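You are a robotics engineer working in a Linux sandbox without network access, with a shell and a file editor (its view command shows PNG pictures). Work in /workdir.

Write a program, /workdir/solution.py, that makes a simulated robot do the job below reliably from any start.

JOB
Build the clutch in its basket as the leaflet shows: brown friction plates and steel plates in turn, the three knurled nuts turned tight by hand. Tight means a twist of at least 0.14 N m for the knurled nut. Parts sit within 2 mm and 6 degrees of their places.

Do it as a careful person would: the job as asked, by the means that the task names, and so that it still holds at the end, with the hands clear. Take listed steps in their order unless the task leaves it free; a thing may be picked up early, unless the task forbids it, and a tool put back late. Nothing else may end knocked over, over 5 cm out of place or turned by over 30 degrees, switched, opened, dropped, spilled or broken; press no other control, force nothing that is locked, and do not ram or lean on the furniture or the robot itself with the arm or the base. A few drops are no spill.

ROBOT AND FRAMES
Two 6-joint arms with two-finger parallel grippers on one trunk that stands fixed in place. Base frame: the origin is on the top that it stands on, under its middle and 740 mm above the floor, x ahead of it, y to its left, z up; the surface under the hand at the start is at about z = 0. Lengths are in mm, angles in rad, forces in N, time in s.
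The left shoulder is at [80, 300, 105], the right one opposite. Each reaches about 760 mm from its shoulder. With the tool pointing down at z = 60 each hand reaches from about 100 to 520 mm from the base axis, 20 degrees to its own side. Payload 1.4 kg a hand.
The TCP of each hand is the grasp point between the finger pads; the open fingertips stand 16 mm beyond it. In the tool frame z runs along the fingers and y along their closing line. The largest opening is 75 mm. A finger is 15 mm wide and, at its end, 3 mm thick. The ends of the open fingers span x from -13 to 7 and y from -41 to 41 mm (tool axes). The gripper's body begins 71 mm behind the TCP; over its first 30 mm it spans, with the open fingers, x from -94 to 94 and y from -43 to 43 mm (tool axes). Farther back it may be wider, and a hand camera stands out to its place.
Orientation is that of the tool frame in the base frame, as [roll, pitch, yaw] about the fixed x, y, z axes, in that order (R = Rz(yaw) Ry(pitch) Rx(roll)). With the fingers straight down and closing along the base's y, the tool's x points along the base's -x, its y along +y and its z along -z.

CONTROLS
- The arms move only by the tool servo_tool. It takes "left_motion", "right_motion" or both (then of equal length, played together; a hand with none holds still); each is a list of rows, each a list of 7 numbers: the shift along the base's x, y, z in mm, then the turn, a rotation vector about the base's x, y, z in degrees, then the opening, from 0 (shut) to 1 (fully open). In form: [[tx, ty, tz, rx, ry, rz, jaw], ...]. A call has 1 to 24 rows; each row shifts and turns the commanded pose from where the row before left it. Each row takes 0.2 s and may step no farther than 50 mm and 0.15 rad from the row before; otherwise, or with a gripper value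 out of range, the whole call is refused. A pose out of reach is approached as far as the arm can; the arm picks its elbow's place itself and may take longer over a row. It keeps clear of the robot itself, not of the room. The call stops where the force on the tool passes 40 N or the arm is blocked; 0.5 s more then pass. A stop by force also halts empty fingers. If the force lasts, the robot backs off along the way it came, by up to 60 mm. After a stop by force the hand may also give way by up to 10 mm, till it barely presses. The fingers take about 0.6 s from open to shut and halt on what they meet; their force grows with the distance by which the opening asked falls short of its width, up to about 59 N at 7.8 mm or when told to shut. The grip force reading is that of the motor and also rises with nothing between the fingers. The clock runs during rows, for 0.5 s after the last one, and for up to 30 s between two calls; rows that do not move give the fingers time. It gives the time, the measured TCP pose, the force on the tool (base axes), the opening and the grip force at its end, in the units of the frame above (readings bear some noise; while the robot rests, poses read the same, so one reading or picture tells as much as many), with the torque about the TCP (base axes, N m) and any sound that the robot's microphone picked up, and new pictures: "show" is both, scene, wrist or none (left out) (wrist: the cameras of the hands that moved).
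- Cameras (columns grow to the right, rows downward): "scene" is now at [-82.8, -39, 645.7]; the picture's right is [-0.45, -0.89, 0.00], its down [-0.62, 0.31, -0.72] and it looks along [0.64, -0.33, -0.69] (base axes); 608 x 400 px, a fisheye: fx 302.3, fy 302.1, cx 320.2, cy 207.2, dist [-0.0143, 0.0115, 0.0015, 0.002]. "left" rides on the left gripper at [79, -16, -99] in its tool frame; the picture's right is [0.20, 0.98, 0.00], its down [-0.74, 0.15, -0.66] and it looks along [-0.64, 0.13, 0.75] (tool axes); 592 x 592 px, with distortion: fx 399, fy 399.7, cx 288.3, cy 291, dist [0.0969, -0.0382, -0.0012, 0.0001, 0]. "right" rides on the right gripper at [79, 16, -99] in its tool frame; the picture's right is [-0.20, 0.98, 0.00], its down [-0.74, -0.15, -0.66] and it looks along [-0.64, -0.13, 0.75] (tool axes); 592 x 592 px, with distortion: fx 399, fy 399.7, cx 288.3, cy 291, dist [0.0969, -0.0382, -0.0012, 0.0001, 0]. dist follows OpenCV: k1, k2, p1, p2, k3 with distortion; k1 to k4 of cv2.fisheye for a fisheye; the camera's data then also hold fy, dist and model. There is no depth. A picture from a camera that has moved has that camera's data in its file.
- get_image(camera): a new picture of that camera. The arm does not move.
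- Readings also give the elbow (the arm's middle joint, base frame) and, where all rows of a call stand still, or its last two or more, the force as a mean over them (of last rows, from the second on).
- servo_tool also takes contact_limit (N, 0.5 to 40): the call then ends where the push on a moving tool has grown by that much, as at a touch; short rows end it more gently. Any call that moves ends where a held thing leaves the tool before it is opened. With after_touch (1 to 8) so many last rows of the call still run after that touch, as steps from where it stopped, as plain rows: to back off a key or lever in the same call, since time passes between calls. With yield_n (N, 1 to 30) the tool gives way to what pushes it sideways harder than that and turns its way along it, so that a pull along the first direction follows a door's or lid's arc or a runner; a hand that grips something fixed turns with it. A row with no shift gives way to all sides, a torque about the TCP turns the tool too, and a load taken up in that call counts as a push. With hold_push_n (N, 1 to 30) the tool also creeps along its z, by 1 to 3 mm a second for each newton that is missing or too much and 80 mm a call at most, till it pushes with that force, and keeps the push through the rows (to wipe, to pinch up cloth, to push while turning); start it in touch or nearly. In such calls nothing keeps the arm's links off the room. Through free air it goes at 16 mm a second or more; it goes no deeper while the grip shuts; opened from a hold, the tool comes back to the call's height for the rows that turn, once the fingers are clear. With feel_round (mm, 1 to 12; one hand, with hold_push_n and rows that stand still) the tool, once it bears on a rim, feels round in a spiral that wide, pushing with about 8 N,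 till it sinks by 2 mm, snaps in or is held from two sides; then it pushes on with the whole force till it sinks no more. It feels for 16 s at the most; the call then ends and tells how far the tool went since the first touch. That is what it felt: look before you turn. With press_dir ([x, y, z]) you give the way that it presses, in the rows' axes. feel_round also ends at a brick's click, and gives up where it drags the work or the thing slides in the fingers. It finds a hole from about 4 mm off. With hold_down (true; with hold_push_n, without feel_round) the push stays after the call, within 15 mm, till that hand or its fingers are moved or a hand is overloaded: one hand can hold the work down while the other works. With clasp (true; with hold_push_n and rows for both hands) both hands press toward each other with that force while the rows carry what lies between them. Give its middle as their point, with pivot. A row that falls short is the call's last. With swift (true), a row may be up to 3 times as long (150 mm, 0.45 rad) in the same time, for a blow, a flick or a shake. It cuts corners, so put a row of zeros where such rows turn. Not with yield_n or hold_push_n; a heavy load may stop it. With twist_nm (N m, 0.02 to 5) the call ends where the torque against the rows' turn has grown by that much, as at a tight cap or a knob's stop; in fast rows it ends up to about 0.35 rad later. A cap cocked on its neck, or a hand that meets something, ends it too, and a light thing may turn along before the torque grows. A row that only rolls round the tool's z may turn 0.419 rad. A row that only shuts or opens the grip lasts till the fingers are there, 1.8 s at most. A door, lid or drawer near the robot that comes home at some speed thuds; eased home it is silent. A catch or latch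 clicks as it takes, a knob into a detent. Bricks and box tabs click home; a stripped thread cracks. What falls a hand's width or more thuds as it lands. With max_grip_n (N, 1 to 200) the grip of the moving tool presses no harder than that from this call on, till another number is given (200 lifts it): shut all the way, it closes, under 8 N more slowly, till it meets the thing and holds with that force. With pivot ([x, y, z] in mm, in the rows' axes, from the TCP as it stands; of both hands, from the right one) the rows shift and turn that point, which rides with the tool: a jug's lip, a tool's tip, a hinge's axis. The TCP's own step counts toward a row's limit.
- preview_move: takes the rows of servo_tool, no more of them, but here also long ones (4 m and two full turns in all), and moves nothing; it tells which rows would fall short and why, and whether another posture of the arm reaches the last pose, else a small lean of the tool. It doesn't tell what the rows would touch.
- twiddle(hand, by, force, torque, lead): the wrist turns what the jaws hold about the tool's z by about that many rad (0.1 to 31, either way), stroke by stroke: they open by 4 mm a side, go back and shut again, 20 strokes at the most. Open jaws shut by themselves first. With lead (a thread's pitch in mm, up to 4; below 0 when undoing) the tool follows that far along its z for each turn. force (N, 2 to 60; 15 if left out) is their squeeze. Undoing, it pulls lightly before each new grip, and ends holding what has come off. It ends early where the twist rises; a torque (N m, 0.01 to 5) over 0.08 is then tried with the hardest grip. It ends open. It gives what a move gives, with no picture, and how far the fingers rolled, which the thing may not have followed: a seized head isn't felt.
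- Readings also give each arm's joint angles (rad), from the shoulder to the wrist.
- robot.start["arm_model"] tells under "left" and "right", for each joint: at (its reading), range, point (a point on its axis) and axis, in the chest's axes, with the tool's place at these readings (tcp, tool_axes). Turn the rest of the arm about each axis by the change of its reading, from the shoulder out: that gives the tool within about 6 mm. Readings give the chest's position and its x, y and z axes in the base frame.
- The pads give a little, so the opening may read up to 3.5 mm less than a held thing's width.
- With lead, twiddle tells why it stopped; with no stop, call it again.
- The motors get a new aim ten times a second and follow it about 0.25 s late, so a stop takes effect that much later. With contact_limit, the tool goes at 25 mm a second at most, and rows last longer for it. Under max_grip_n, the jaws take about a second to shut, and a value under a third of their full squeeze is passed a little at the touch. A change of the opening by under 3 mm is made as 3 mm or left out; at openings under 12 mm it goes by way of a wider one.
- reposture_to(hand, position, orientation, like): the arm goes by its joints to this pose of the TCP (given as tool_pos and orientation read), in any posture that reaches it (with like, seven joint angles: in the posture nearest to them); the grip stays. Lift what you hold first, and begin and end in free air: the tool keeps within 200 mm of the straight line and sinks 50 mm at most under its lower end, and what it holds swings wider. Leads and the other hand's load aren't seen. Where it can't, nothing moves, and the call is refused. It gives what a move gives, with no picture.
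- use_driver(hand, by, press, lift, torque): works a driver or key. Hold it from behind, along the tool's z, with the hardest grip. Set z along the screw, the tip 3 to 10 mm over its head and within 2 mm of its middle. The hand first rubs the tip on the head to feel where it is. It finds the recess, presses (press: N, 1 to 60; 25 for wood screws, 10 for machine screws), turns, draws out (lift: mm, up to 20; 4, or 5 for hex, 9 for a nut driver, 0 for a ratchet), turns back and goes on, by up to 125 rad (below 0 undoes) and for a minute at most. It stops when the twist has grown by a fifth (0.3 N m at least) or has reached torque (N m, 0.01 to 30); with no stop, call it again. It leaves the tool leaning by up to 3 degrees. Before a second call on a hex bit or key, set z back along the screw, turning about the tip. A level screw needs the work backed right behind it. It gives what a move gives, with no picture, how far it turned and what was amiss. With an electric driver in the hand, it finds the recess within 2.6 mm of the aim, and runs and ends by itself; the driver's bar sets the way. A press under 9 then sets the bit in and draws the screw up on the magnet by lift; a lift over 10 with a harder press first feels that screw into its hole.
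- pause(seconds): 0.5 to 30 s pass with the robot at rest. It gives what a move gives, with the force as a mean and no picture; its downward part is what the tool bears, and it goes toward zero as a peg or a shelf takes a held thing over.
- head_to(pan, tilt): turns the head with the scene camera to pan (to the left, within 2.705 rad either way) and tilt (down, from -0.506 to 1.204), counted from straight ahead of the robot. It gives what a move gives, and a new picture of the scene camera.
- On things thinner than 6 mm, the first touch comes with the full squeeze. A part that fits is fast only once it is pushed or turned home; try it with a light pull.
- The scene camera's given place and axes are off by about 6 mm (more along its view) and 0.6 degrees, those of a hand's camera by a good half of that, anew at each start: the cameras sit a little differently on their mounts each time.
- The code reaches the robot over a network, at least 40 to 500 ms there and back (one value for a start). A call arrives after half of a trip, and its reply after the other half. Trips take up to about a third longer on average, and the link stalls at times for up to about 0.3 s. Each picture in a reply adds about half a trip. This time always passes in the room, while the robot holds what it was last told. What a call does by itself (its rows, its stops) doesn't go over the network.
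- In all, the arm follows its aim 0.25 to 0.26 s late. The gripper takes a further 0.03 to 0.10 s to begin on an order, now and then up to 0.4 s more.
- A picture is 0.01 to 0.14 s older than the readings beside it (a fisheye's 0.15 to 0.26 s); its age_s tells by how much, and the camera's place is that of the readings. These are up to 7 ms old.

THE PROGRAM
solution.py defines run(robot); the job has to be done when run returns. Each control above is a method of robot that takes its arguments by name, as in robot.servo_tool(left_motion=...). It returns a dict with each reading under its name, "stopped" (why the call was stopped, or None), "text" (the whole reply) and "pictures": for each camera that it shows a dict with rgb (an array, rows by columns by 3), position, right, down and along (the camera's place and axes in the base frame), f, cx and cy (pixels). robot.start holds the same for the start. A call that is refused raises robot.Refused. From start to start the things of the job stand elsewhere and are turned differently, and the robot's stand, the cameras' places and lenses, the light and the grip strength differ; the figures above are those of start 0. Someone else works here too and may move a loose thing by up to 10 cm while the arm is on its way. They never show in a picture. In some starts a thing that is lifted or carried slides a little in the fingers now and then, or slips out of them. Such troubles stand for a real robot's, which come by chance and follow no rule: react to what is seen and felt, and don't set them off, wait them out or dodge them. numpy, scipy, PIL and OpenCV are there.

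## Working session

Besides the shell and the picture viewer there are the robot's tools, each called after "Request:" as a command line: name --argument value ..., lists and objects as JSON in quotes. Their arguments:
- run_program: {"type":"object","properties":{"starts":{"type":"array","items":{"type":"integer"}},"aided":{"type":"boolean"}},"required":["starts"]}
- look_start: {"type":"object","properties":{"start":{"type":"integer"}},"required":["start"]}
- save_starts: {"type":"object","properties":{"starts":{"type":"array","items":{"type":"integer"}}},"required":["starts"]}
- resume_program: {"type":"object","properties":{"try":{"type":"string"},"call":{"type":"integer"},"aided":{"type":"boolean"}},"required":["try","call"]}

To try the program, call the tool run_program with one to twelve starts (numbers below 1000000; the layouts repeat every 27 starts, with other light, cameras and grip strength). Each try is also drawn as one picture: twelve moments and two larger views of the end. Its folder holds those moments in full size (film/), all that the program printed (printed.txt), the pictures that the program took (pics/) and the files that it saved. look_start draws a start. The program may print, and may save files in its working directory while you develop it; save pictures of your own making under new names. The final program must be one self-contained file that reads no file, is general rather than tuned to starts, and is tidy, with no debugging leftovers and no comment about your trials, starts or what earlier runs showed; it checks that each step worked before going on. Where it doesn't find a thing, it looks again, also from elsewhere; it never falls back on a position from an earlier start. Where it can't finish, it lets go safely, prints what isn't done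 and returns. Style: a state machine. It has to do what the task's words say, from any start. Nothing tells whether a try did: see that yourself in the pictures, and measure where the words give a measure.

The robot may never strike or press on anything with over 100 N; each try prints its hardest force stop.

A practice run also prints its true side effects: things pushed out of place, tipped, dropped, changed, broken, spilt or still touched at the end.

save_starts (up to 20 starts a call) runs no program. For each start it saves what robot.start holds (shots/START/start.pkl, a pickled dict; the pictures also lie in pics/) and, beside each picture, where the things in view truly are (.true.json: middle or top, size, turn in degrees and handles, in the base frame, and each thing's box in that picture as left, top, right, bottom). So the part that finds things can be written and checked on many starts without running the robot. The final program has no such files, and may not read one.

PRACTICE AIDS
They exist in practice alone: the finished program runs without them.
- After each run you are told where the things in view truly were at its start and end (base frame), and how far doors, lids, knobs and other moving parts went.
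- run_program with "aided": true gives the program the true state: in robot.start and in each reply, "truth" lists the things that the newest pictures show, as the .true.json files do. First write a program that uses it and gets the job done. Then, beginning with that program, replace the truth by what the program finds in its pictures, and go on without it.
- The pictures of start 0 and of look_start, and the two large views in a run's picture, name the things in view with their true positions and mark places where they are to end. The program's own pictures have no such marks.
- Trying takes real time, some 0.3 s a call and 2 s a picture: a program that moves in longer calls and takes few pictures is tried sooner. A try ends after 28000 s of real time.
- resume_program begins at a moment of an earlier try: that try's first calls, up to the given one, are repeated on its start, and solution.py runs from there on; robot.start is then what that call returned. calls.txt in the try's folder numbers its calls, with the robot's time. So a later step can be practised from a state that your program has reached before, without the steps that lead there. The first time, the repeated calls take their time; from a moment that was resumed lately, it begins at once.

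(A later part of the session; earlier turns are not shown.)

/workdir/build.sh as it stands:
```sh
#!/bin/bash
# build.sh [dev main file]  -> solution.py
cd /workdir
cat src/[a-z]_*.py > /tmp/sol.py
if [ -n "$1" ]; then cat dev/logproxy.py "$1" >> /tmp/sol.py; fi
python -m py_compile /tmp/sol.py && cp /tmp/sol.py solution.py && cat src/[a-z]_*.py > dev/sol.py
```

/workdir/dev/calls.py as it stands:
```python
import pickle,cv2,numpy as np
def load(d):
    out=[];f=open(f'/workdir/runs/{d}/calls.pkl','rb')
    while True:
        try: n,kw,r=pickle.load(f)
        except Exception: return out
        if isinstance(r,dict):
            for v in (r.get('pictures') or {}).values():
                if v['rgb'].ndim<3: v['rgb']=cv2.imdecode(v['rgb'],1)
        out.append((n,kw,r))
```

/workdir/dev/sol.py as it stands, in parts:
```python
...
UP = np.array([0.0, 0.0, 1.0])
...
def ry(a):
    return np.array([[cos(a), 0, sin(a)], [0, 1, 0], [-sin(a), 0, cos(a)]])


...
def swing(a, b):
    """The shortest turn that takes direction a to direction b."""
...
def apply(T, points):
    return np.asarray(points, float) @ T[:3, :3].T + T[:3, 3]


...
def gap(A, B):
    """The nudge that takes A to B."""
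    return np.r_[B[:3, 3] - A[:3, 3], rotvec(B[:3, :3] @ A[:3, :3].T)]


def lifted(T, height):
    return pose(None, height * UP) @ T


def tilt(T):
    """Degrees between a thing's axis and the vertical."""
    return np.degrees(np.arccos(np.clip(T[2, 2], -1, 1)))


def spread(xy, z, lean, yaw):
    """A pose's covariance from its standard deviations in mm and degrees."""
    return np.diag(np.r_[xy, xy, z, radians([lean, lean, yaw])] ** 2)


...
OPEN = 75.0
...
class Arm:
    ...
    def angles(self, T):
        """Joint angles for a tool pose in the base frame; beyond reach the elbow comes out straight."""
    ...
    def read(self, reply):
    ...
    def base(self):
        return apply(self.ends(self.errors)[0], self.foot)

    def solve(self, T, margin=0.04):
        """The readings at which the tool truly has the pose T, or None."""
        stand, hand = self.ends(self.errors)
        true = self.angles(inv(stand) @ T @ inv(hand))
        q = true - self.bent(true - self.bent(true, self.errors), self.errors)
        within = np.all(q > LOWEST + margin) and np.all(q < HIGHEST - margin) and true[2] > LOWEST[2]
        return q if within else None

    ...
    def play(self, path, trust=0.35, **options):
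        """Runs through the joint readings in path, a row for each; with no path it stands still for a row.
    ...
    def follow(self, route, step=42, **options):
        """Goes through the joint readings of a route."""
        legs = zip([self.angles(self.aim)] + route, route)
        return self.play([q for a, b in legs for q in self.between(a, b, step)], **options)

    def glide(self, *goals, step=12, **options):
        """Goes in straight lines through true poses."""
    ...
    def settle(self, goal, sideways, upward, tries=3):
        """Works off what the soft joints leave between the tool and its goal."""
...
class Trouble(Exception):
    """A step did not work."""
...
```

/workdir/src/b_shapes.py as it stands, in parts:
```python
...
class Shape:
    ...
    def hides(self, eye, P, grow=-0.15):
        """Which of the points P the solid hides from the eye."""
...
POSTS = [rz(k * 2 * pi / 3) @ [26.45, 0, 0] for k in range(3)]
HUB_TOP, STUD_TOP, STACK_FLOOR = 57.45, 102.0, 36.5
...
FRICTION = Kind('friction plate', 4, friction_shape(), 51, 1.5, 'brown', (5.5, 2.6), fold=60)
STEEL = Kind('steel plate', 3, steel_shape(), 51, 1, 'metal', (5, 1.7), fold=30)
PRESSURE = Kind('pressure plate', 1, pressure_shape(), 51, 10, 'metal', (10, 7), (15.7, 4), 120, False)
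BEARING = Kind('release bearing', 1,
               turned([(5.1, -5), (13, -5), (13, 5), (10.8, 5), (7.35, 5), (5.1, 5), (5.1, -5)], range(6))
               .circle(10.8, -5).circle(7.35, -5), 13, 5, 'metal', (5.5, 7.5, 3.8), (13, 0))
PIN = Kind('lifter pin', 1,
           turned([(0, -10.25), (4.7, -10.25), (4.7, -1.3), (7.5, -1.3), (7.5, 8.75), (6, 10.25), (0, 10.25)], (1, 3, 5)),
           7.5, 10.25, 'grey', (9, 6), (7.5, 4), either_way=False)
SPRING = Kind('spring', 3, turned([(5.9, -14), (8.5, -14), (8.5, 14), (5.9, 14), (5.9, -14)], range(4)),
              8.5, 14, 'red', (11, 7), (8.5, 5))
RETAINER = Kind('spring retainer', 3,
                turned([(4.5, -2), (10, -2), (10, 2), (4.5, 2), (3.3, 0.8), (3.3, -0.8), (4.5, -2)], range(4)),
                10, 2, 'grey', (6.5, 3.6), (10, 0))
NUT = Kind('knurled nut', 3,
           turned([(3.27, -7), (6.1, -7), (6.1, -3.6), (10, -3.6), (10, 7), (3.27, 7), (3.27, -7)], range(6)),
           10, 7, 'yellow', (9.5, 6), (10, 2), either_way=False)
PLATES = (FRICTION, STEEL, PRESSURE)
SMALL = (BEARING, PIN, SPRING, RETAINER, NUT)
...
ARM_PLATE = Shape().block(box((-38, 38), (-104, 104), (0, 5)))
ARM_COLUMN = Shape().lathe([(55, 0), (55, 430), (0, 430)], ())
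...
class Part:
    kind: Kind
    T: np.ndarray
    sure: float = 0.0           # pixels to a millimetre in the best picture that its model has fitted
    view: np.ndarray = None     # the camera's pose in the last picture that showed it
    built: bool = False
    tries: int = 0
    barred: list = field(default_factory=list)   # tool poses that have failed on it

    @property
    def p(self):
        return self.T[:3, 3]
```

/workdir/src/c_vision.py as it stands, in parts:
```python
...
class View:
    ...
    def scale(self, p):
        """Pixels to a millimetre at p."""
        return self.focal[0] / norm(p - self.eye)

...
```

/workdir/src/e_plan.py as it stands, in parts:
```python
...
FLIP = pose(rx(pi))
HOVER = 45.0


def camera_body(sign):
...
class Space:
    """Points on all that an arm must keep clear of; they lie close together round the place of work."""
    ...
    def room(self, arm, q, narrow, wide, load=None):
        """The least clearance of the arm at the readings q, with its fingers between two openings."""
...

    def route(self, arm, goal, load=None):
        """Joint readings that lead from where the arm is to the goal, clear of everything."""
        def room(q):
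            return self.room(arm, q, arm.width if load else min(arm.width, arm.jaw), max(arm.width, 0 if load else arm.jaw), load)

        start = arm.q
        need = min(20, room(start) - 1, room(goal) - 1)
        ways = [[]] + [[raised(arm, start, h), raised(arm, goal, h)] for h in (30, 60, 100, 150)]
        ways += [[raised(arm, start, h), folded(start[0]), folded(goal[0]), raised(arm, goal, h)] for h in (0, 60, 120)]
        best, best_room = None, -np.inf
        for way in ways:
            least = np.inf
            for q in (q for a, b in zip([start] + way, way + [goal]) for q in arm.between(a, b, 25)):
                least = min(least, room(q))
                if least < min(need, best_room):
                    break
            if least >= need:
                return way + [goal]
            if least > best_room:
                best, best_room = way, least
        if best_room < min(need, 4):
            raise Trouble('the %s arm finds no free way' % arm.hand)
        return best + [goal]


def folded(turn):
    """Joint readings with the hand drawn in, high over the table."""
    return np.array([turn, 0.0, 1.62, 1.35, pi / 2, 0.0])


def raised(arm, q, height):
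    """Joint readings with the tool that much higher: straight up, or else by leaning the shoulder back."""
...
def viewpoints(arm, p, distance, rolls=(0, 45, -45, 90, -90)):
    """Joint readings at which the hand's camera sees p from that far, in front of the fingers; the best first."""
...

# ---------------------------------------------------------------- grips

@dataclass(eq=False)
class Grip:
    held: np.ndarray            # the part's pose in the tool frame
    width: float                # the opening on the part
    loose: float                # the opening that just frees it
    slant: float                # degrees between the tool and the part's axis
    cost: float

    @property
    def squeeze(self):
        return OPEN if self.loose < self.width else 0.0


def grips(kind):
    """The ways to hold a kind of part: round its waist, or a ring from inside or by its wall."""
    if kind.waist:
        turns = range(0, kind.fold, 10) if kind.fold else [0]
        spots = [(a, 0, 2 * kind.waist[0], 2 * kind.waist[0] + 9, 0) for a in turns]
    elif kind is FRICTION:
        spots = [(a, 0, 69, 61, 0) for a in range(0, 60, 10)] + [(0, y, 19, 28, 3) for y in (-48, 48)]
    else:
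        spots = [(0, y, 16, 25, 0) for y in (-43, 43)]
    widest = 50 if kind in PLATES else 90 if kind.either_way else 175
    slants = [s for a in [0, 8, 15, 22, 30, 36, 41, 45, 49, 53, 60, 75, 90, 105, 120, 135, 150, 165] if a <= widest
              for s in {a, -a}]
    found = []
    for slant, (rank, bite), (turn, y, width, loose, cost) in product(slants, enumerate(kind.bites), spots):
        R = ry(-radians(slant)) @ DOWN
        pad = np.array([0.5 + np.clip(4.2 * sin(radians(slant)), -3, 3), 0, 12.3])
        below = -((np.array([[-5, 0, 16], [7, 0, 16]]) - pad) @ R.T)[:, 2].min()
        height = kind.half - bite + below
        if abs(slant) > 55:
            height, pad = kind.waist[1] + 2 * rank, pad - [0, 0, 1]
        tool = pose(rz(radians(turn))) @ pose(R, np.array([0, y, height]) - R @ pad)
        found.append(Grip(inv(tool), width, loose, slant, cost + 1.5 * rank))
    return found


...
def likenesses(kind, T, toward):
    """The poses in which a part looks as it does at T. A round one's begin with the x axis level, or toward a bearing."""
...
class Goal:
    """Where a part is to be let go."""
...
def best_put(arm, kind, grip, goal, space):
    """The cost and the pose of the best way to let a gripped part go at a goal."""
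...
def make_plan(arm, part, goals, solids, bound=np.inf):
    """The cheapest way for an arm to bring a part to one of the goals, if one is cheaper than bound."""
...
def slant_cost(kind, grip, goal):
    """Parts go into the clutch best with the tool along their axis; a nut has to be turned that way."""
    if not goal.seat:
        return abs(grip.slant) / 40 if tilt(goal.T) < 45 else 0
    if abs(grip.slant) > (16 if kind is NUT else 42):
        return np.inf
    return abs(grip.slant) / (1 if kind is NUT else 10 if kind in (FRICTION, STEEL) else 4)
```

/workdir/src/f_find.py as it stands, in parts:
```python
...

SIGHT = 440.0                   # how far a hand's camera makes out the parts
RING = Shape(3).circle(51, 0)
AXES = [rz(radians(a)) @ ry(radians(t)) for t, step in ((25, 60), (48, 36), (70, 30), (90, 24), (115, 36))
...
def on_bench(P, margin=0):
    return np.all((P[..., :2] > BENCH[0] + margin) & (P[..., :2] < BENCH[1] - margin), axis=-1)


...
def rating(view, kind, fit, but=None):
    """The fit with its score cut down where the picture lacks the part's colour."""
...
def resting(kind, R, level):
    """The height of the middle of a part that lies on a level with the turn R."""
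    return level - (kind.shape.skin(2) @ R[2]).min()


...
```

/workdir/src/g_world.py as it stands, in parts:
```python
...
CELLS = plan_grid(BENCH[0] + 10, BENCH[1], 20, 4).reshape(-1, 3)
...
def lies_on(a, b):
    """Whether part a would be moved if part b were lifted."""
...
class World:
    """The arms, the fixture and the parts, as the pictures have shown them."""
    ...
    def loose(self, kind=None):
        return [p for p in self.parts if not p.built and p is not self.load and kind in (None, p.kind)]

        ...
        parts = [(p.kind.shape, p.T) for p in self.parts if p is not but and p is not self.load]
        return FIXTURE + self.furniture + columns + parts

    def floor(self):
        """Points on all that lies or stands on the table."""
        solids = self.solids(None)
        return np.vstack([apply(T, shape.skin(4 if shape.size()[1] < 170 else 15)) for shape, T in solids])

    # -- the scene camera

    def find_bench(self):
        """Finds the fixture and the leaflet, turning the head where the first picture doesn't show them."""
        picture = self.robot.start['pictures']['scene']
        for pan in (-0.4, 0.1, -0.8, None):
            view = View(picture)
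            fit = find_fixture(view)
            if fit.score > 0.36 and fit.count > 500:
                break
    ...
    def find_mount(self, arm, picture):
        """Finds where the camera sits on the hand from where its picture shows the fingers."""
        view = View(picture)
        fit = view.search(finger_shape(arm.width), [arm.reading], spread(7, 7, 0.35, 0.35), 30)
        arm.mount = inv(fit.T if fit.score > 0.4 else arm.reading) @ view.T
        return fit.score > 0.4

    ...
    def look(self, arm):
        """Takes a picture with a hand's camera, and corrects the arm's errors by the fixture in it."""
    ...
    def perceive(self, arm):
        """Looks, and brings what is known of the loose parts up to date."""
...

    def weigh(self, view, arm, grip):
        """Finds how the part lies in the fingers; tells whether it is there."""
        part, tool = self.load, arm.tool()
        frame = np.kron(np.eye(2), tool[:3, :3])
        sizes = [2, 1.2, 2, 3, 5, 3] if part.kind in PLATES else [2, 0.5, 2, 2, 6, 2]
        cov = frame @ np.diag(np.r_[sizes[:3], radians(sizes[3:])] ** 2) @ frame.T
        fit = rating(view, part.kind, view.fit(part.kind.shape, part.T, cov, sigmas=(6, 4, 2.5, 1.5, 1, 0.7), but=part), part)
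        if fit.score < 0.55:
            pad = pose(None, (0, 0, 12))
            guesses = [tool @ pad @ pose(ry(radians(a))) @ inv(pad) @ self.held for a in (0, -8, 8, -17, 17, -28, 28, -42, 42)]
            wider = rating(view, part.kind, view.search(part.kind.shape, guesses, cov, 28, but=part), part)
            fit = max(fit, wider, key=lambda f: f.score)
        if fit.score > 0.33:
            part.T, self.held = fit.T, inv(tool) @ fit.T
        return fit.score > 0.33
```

```bash
cd /workdir; python - <<'E'
s=open('src/e_plan.py').read()
s=s.replace("return np.array([turn, 0.0, 1.62, 1.35, pi / 2, 0.0])","return np.array([turn, -0.35, 1.75, 1.45, pi / 2, 0.0])")
s=s.replace('''    held: np.ndarray            # the part's pose in the tool frame
    width: float                # the opening on the part
    loose: float                # the opening that just frees it
    slant: float                # degrees between the tool and the part's axis
    cost: float

''','''    held: np.ndarray            # the part's pose in the tool frame
    width: float                # the opening on the part
    loose: float                # the opening that just frees it
    cost: float = 0.0

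    @property
    def slant(self):
        """Degrees between the tool and the part's axis."""
        return 180 - tilt(self.held)

''')
s=s.replace("Grip(inv(tool), width, loose, slant, cost + 1.5 * rank)","Grip(inv(tool), width, loose, cost + 1.5 * rank)")
s=s.replace("abs(grip.slant)","grip.slant")
open('src/e_plan.py','w').write(s)
s=open('src/g_world.py').read()
s=s.replace('''    def floor(self):
        """Points on all that lies or stands on the table."""
        solids = self.solids(None)
''','''    def floor(self, but=None):
        """Points on all that lies or stands on the table."""
        solids = self.solids(None, but)
''')
s=s.replace('''    # -- the scene camera
''','''    def spots(self, arm, part, R, cost=0.0):
        """Bare places within easy reach of the right arm, where an arm could put a part down with the turn R."""
        kind, floor = part.kind, self.floor(part)
        places = [(*cell[:2], resting(kind, R, 0)) for cell in CELLS[self.seen & on_bench(CELLS, 80)]]
        spare = cKDTree(floor[:, :2]).query(np.reshape(places, (-1, 3))[:, :2])[0] - kind.radius - 6 * (kind is FRICTION)
        for at in STANDS if kind in PLATES else []:
            gaps = [norm(p.p[:2] - at) - p.kind.radius for p in self.parts if p is not part]
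            places, spare = places + [(*at, 12 + kind.half)], np.r_[spare, min(gaps + [999]) - kind.radius]
        places = np.reshape(places, (-1, 3))
        own, right = (norm((places - a.base())[:, :2], axis=1) for a in (arm, self.right))
        costs = ((right - 320) / 70) ** 2 + (np.maximum(own - 400, 0) / 60) ** 2 + norm(places - part.p, axis=1) / 150
        costs += np.maximum(45 - spare, 0) / 8 + np.where(spare < (8 if kind in PLATES else 18), np.inf, 0)
        goals = []
        while len(goals) < 3 and len(costs) and costs.min() < np.inf:
            best = costs.argmin()
            goals.append(Goal(pose(R, places[best]), cost=cost + costs[best]))
            costs[norm(places - places[best], axis=1) < 70] = np.inf
        return goals

    # -- the scene camera
''')
open('src/g_world.py','w').write(s)
E
cat > src/h_job.py <<'E'


# ---------------------------------------------------------------- the job

@dataclass
class Step:
    """One part's place in the clutch. The heights are those of the part's underside."""
    kind: Kind
    at: np.ndarray
    floor: float                # where it rests in the end
    rim: float                  # where it first meets something
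    release: tuple              # the lowest and the highest at which it may be let go

    def pose(self, height):
        return pose(None, (*self.at[:2], height + self.kind.half))

    def goal(self):
        low, high = self.release
        return Goal(self.pose(low), self.rim - low, STUD_TOP + 12 - low, high - low, seat=True)


def leaflet_steps():
    middle, steps, z = np.zeros(2), [], STACK_FLOOR
    for kind in [FRICTION, STEEL] * 3 + [FRICTION]:
        steps.append(Step(kind, middle, z, 62, (59, 65)))
        z += 2 * kind.half
    z = HUB_TOP
    steps.append(Step(PRESSURE, middle, z, STUD_TOP, (z, z + 12)))
    steps.append(Step(BEARING, middle, z + 14, z + 20, (z + 14, z + 18.5)))
    steps.append(Step(PIN, middle, z + 15.05, z + 24, (z + 15.05, z + 20)))
    steps += [Step(SPRING, post, z + 6, STUD_TOP, (z + 6, z + 20)) for post in POSTS]
    steps += [Step(RETAINER, post, z + 34, STUD_TOP, (z + 34, z + 39)) for post in POSTS]
    steps += [Step(NUT, post, 90.5, STUD_TOP, (99.5, 99.5)) for post in POSTS]
    return steps


PARKED = folded(-1.7)
DETOUR = 30.0                   # what it costs to put a part down and take it anew


class Job:
    """The state machine. Each state does its part and returns the next state."""

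    def __init__(self, robot):
        self.robot, self.world = robot, World(robot)
        self.todo = leaflet_steps()
        self.arm = self.world.right
        self.part = self.plan = None
        self.outlooks, self.rounds, self.troubles = {}, 0, 0

    def run(self):
        state = self.prepare
        while state:
            try:
                state = state()
            except (Trouble, self.robot.Refused) as trouble:
                print('Trouble:', trouble)
                self.troubles += 1
                state = self.recover if self.troubles < 12 else None if state == self.finish else self.finish
        for step in self.todo:
            print('Not done: a', step.kind.name, 'is not in its place')

    # -- moves that the states share

    def travel(self, arm, q):
        world = self.world
        load = (world.load.kind, world.held) if world.load else None
        arm.follow(Space(world.solids(arm)).route(arm, q, load))
        if arm.cut_short:
            raise Trouble('the %s arm did not get through: %s' % (arm.hand, arm.cut_short))

    def rise(self, arm, height):
        """Lifts the hand straight out of its work."""
        q = arm.angles(arm.aim)
        arm.follow([raised(arm, q, h) for h in np.linspace(0, height, 4)[1:]], step=14)

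    def engage(self, arm):
        """Parks the other arm, and lets this one learn its errors on the basket if it hasn't yet."""
        for other in self.world.arms:
            if other is not arm and norm(other.q - PARKED) > 0.3:
                self.travel(other, PARKED)
        self.arm = arm
        if arm.calibrated:
            return
        for distance, rolls in ((330, (0, 40, -40)), (250, (70, 45)), (250, (-70, -45)), (380, (20, -20))):
            if (distance < 350 or not arm.calibrated) and self.turn_to(arm, 40 * UP, distance, rolls):
                self.world.look(arm)
        if not arm.calibrated:
            raise Trouble('the %s hand does not see the basket' % arm.hand)

    def turn_to(self, arm, p, distance, rolls=(0, 45, -45, 90, -90)):
        """Brings a hand's camera to where it sees p; tells whether there is such a place."""
        space, arm.jaw = Space(self.world.solids(arm)), OPEN
        for q in viewpoints(arm, p, distance, rolls):
            if space.room(arm, q, OPEN, OPEN) > (15 if arm.calibrated else 35) and space.clear(arm, q, p):
                self.travel(arm, q)
                return True
        return False

    def scan(self, arm):
        """Looks at the largest stretch of bench that has not been seen; tells whether there was one."""
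        world, arm.jaw = self.world, OPEN
        wanted = ~world.seen & world.likely(self.rounds)
        if arm not in self.outlooks:
            self.outlooks[arm] = outlooks(arm, Space(world.solids(arm)), CELLS[wanted], self.rounds)
        choices = self.outlooks[arm]
        gains = [covered(arm, q, CELLS[wanted]).sum() for q in choices]
        if not choices or max(gains) < 4:
            return False
        best = np.argmax([gain / (1 + 0.3 * norm(q - arm.q)) for gain, q in zip(gains, choices)])
        self.engage(arm)
        self.travel(arm, choices.pop(best))
        world.perceive(arm)
        return True

    def sight(self):
        """Looks at the part in the hand and at what lies under it."""
        view = self.world.look(self.arm)
        if not self.holding() or not self.world.weigh(view, self.arm):
            raise Trouble('the %s is not in the fingers as it should be' % self.part.kind.name)
        return view

    def holding(self):
        return -5 < self.arm.width - self.plan.grip.width < 4

    # -- planning

    def goals(self, arm, part):
        """Where a part may go next."""
        world, step = self.world, self.todo[0]
        due = part.kind is step.kind and not any(p is not part and in_clutch(p) for p in world.loose())
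        goals = [step.goal()] if due and (arm is world.right or part.kind is not NUT) else []
        goals += world.spots(arm, part, np.eye(3), DETOUR * (1 + part.moves) * due)
        if tilt(part.T) > 100 and not part.kind.either_way and part.kind in SMALL:
            goals += world.spots(arm, part, ry(pi / 2), 3 * DETOUR)
        return goals

    def plan_for(self, part):
        world, best = self.world, None
        for arm in world.arms:
            extra = 0 if arm is self.arm else 4
            bound = (best.cost if best else np.inf) - extra - 6 * (arm is world.left)
            if bound > 0 and norm((part.p - arm.base())[:2]) < 760:
                plan = make_plan(arm, part, self.goals(arm, part), world.solids(arm, part), bound)
                if plan:
                    plan.cost += extra + 6 * (arm is world.left)
                    best = plan
        return best

    def topmost(self, part):
        """The part that has to be moved first in order to get at this one."""
        passed = [part]
        while True:
            above = [p for p in self.world.loose() if p not in passed and lies_on(p, passed[-1])]
            if not above:
                return passed[-1]
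            passed.append(max(above, key=lambda p: p.p[2]))

    # -- states

    def prepare(self):
        world = self.world
        world.find_bench()
        for arm in world.arms:
            if not world.find_mount(arm, self.robot.start['pictures'][arm.hand]):
                self.travel(arm, folded(0))
                world.find_mount(arm, arm.play([], 0, show='wrist')['pictures'][arm.hand])
        self.engage(world.right)
        return self.survey

    def survey(self):
        return self.survey if self.scan(self.world.right) else self.choose

    def search(self):
        """Looks on for a part that is missing; in the end all over again, from other sides and farther out."""
        world = self.world
        if not any(self.scan(arm) for arm in sorted(world.arms, key=lambda arm: arm is not self.arm)):
            self.rounds, self.outlooks, world.seen[:] = self.rounds + 1, {}, False
            if self.rounds > 5:
                print('No', self.todo[0].kind.name, 'is to be found')
                return self.finish
        return self.choose

    def choose(self):
        world = self.world
        if not self.todo:
            return self.finish
        parts = [p for p in world.loose() if in_clutch(p)] or world.loose(self.todo[0].kind)
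        if not parts:
            return self.search

        def effort(part):
            reach = norm((part.p - world.right.base())[:2])
            return 200 * part.tries + 400 * (self.topmost(part) is not part) + abs(reach - 330) + 3 * tilt(part.T) % 540

        self.part = self.topmost(min(parts, key=effort))
        return self.inspect

    def inspect(self):
        """Looks at the part from above, till the way to take it is settled."""
        world, part = self.world, self.part
        self.plan = self.plan_for(part) if part.sure > 1 else None
        for _ in range(5):
            if self.plan:
                arm, grip, hover = self.plan.arm, self.plan.grip, None
                self.engage(arm)
                arm.jaw, q = grip.loose, arm.solve(self.plan.take @ inv(grip.held), -0.05)
                self.travel(arm, raised(arm, q, HOVER))
            else:
                arm = min(world.arms, key=lambda a: norm((part.p - a.base())[:2]) - 250 * (a is world.right))
                self.engage(arm)
                rolls = np.roll((0, 60, -60, 30, -30, 90, -90), -part.tries)[:3]
                if not any(self.turn_to(arm, part.p, distance, rolls) for distance in (180, 230, 300)):
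                    part.tries += 1
                    raise Trouble('the %s cannot be looked at' % part.kind.name)
            view, had_plan = world.perceive(arm), self.plan
            if part not in world.parts:
                world.seen[norm(CELLS - part.p, axis=1) < 150] = False
                self.outlooks = {}
                return self.choose
            if self.topmost(part) is not part:
                return self.choose
            if had_plan and part.view is view.given and renew(self.plan, part, world.solids(arm, part)):
                return self.grasp
            self.plan = self.plan_for(part) if part.view is view.given or not had_plan else None
            if not self.plan and not had_plan:
                return self.make_room
        part.tries += 1
        raise Trouble('the %s does not show well enough' % part.kind.name)

    def make_room(self):
        """Moves a neighbour aside where the fingers can't get at a part."""
        part = self.part
        part.tries += 1
        gaps = {p: norm((p.p - part.p)[:2]) - p.kind.radius - part.kind.radius for p in self.world.loose() if p is not part}
        for other in sorted((p for p in gaps if gaps[p] < 60 and p.moves < 2), key=gaps.get):
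            if self.plan_for(self.topmost(other)):
                self.part = self.topmost(other)
                return self.inspect
        raise Trouble('there is no way to take the %s' % part.kind.name)

    def grasp(self):
        world, arm, part, grip = self.world, self.arm, self.part, self.plan.grip
        tool = self.plan.take @ inv(grip.held)
        q = arm.solve(tool, -0.05)
        part.barred.append(tool)
        part.tries += 1
        arm.follow([raised(arm, q, h) for h in (28, 12, 4, -1.5)], step=13)
        if not arm.cut_short:
            arm.settle(tool, 2, 1.3, 2)
        if arm.cut_short or norm(gap(tool, arm.tool())[:3]) > 3.5:
            raise Trouble('the fingers did not get round the %s' % part.kind.name)
        arm.grip(grip.squeeze)
        if not self.holding():
            arm.grip(grip.loose)
            raise Trouble('the fingers missed the %s' % part.kind.name)
        world.load, world.held = part, grip.held.copy()
        world.held[::2, 3] = (inv(arm.tool()) @ self.plan.take)[::2, 3]
        self.rise(arm, max(HOVER, STUD_TOP + 15 - part.p[2] + part.kind.half) if in_clutch(part) else HOVER)
        self.sight()
        part.barred, part.tries = [], part.tries - 1
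        return self.carry

    def carry(self):
        """Brings the part over the best place for it, as it lies in the fingers."""
        world, arm, part, plan = self.world, self.arm, self.part, self.plan
        plan.grip = Grip(world.held, plan.grip.width, plan.grip.loose)
        options = []
        for goal in self.goals(arm, part):
            cost = goal.cost + slant_cost(part.kind, plan.grip, goal) + 100 * (goal.seat and part.tries > 1)
            if cost < min([option[0] for option in options] + [np.inf]):
                more, put = best_put(arm, part.kind, plan.grip, goal, Space(world.solids(arm), goal.T[:3, 3]))
                options.append((cost + more, goal, put))
        cost, plan.goal, plan.put = min(options + [(np.inf, None, None)], key=lambda option: option[0])
        if cost == np.inf:
            raise Trouble('there is no place for the %s' % part.kind.name)
        height = plan.goal.hover - (plan.put - plan.goal.T)[2, 3]
        self.travel(arm, raised(arm, arm.solve(plan.put @ inv(world.held)), height))
        return self.insert if plan.goal.seat else self.put_down

    def put_down(self):
        world, arm, part, put = self.world, self.arm, self.part, self.plan.put
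        self.sight()
        q = arm.solve(put @ inv(world.held), -0.05)
        if q is None:
            return self.carry
        arm.follow([raised(arm, q, h) for h in (28, 12, 4, -3)], step=10)
        self.let_go(HOVER)
        part.T, part.sure, part.moves, part.tries = put, 1.1, part.moves + 1, 0
        world.perceive(arm)
        return self.choose

    def let_go(self, height):
        self.arm.grip(self.plan.grip.loose)
        self.world.load = None
        self.rise(self.arm, height)

    def insert(self):
        """Lines the part up by sight just over its place, and lowers it till it is in."""
        world, arm, part, plan, step = self.world, self.arm, self.part, self.plan, self.todo[0]
        rim = plan.goal.entry - (plan.put - plan.goal.T)[2, 3]

        def tool(height):
            return lifted(plan.put, height) @ inv(world.held)

        self.sight()
        if norm(gap(plan.grip.held, world.held) / [4, 4, 4, 0.12, 0.12, 0.12]) > 1:
            return self.carry
        for _ in range(5):
            above = max(rim, 0) + 3
            arm.glide(tool(above + 5), tool(above))
            self.sight()
            arm.glide(tool(above - 1), tool(above - 3), tool(-3), step=5)
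            self.sight()
            if part.p[2] - plan.put[2, 3] < 1.5 + 2 * (part.kind in PLATES):
                break
            self.rise(arm, above + 10 - (part.p[2] - plan.put[2, 3]))
        else:
            part.tries += 2
            raise Trouble('the %s does not go into its place' % part.kind.name)
        if part.kind is NUT:
            return self.tighten
        self.let_go(STUD_TOP + 12 - step.release[0] - (part.kind.half if part.kind in SMALL else 0))
        return self.check

    def tighten(self):
        arm = self.arm
        self.world.load = None
        for _ in range(8):
            reply = arm.read(self.robot.twiddle(hand=arm.hand, by=20, force=15, torque=0.2, lead=1.0))
            arm.aim = arm.reading
            if reply['stopped']:
                break
        arm.jaw = self.plan.grip.loose
        self.let_go(30)
        return self.check

    def check(self):
        """Sees whether the part sits in its place; if not, it counts as loose again."""
        world, part, step = self.world, self.part, self.todo[0]
        seat = step.pose(step.floor)
        part.T = seat @ pose(self.plan.put[:3, :3])
        view = world.look(self.arm)
        fit = world.seated(view, part)
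        part.T, part.sure, part.view = fit.T, view.scale(part.p), view.given
        part.built, self.troubles = True, 0
        self.todo.pop(0)
        return self.choose

    def recover(self):
        """Gets the hand clear. A part that is still in it goes on its way; one that has left it is looked for."""
        world, arm = self.world, self.arm
        if not world.furniture or arm.mount is None:
            return self.prepare
        part = world.load
        if arm.tool()[2, 3] < STUD_TOP + 40:
            self.rise(arm, STUD_TOP + 25 - arm.tool()[2, 3] if norm(arm.tool()[:2, 3]) < 70 else HOVER)
        if part and self.holding():
            world.weigh(world.look(arm), arm)
            return self.carry
        if part:
            world.load = None
            world.parts.remove(part)
            world.seen[norm((CELLS - arm.tool()[:3, 3])[:, :2], axis=1) < 250] = False
            self.outlooks = {}
            return self.survey
        return self.choose

    def finish(self):
        """Puts down what is still held, and takes the hand away."""
        world, arm = self.world, self.arm
        if world.load:
            for goal in world.spots(arm, world.load, np.eye(3)):
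                q = arm.solve(pose(arm.tool()[:3, :3], goal.T[:3, 3] + arm.tool()[:3, 3] - world.load.p))
                if q is not None:
                    self.travel(arm, raised(arm, q, HOVER))
                    arm.follow([q], step=10)
                    break
            self.let_go(HOVER)
        if world.furniture:
            self.travel(arm, folded(arm.q[0]))


def in_clutch(part):
    return norm(part.p[:2]) < 62 and part.p[2] > 25


def run(robot):
    Job(robot).run()
E
python - <<'E'
s=open('/workdir/src/b_shapes.py').read()
s=s.replace("""    tries: int = 0
""","""    tries: int = 0
    moves: int = 0              # how often it has been put down
""")
open('/workdir/src/b_shapes.py','w').write(s)
s=open('/workdir/src/e_plan.py').read()
s=s.replace('''    def route(self''','''    def clear(self, arm, q, p):
        """Whether the hand's camera has a free line of sight to p."""
        eye = (arm.tool(q) @ arm.mount)[:3, 3]
        line = eye + np.outer(np.linspace(0, 1 - 70 / norm(p - eye), 25), p - eye)
        return self.tree.query(line)[0].min() > 14

    def route(self''')
s=s.replace('''# ---------------------------------------------------------------- grips
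''','''def covered(arm, q, P):
    """Which points the hand's camera would see well at the readings q."""
    X = apply(inv(arm.tool(q) @ arm.mount), P)
    u, v = (X[:, :2] / np.maximum(X[:, 2:], 1)).T
    beside_fingers = (np.abs(u) < 0.6) & (v > -0.6) & (v < -0.12)
    return (norm(X, axis=1) < SIGHT - 60) & (beside_fingers | ((np.abs(u) < 0.24) & (np.abs(v) < 0.25)))


def outlooks(arm, space, cells, variant):
    """Joint readings that have stretches of the given cells in view; each variant views them in another way."""
    distance, rolls = ((290, (0, 45, -45)), (240, (50, -50, 0)), (260, (-60, 80, 20)))[variant % 3]
    cells = cells[norm((cells - arm.base())[:, :2], axis=1) < 760]
    found = []
    for p in cells[np.unique(cells[:, :2] // 70, axis=0, return_index=True)[1]]:
        for roll in rolls:
            free = (q for q in viewpoints(arm, p, distance, [roll]) if space.room(arm, q, OPEN, OPEN) > 25)
            q = next(free, None)
            if q is not None and space.clear(arm, q, p):
                found.append(q)
                break
    return found


# ---------------------------------------------------------------- grips
''')
s+='''

def renew(plan, part, solids):
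    """Fits a plan to where its part has been seen since; tells whether the plan still holds."""
    arm, grip = plan.arm, plan.grip
    take = min(likenesses(part.kind, part.T, part.p - arm.base()), key=lambda T: norm(gap(plan.take, T)[3:]))
    if not part.kind.fold:
        take = pose(swing(plan.take[:3, 2], take[:3, 2]) @ plan.take[:3, :3], part.p)
    q, d = arm.solve(take @ inv(grip.held), 0.0), gap(plan.take, take)
    if q is None or norm(d[:3]) > 14 or norm(d[3:]) > radians(12):
        return False
    plan.take, space = take, Space(solids, part.p)
    return min(space.room(arm, raised(arm, q, h), *sorted((grip.width, grip.loose))) for h in (0, 12, 28)) > 0
'''
s=s.replace("HOVER = 45.0\n","HOVER = 45.0\nSIGHT = 440.0                   # how far a hand's camera makes out the parts\n")
open('/workdir/src/e_plan.py','w').write(s)
s=open('/workdir/src/f_find.py').read()
s=s.replace("SIGHT = 440.0                   # how far a hand's camera makes out the parts\n","")
open('/workdir/src/f_find.py','w').write(s)
s=open('/workdir/src/g_world.py').read()
s=s.replace("def weigh(self, view, arm, grip):","def weigh(self, view, arm):")
s=s.replace('''    def spots(self''','''    def likely(self, rounds):
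        """The cells worth searching: first those round the fixture, later all."""
        x, y = np.abs(CELLS[:, :2] - (50, 0)).T
        near = ((x < 260) & (y < 520)) | (rounds > 1)
        taken = np.abs(CELLS[:, :2]).max(1) < 66
        for shape, T in self.furniture + [(ARM_COLUMN, pose(None, arm.base() * [1, 1, 0])) for arm in self.arms]:
            if shape is not ARM_PLATE:
                taken |= shape.hides(apply(inv(T), 1e4 * UP), apply(inv(T), CELLS), 5)
        return near & ~taken

    def spots(self''')
s+='''
    def seated(self, view, part):
        """Fits a part that has been let go over its place."""
        kind = part.kind
        guesses = [lifted(part.T, h) for h in (0, -3, 3, 7, 12, 18)]
        fits = [rating(view, kind, view.fit(kind.shape, T, spread(1.5, 2, 2, 3), but=part), part) for T in guesses]
        return max(fits, key=lambda f: f.score)
'''
open('/workdir/src/g_world.py','w').write(s)
E
./build.sh; python -c "import sys;sys.path.insert(0,'dev');import time;t=time.time();import sol;print(time.time()-t)"
python - <<'E'
import sys;sys.path.insert(0,'/workdir/dev')
from calls import load
c=load('009_start1')
print(c[5][2].keys()); print(c[5][2]['text'])
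print(c[0][2].keys())
E
```

```text
0.48896098136901855
dict_keys(['stopped', 'text', 'clock', 'left_tool_pos', 'left_orientation', 'left_ft_force', 'left_mean force', 'left_moment', 'left_width', 'left_grip_force', 'left_joint angles', 'left_elbow', 'right_tool_pos', 'right_orientation', 'right_ft_force', 'right_mean force', 'right_moment', 'right_width', 'right_grip_force', 'right_joint angles', 'right_elbow', "right joints allow a turn about the tool's z of", 'chest position', 'chest axes', 'head pan, tilt', 'truth', 'pictures'])
clock: 10.2
left_tool_pos: [397.0, 296.7, 124.7]
left_orientation: [-3.138, -0.023, 3.141]
left_ft_force: [-0.7, -0.3, -0.4]
left_mean force: [-0.12, -0.11, 0.25]
left_moment: [-0.01, -0.02, -0.01]
left_width: 74.9
left_grip_force: 0.1
left_joint angles: [0.007, 0.452, 0.0, 1.274, 1.44, 1.567, 0.007]
left_elbow: [194.9, 298.9, 341.9]
right_tool_pos: [286.0, -122.7, 133.2]
right_orientation: [3.074, -0.029, -1.221]
right_ft_force: [0.0, 0.0, -0.8]
right_mean force: [0.7, 0.23, 0.47]
right_moment: [0.0, -0.02, 0.0]
right_width: 74.9
right_grip_force: 0.0
right_joint angles: [0.801, 0.188, 0.0, 1.595, 1.433, 1.567, -1.117]
right_elbow: [108.0, -249.8, 364.3]
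right joints allow a turn about the tool's z of: [3.316, -0.873]
chest position: [0.1, 0.1, 104.9]
chest axes: [[1.0, 0.0, 0.0], [0.0, 1.0, 0.0], [0.0, 0.0, 1.0]]
head pan, tilt: [0.162, 0.983]
dict_keys(['stopped', 'text', 'clock', 'left_tool_pos', 'left_orientation', 'left_ft_force', 'left_moment', 'left_width', 'left_grip_force', 'left_joint angles', 'left_elbow', 'right_tool_pos', 'right_orientation', 'right_ft_force', 'right_moment', 'right_width', 'right_grip_force', 'right_joint angles', 'right_elbow', 'chest position', 'chest axes', 'head pan, tilt', 'truth', 'pictures', 'arm_model'])
```

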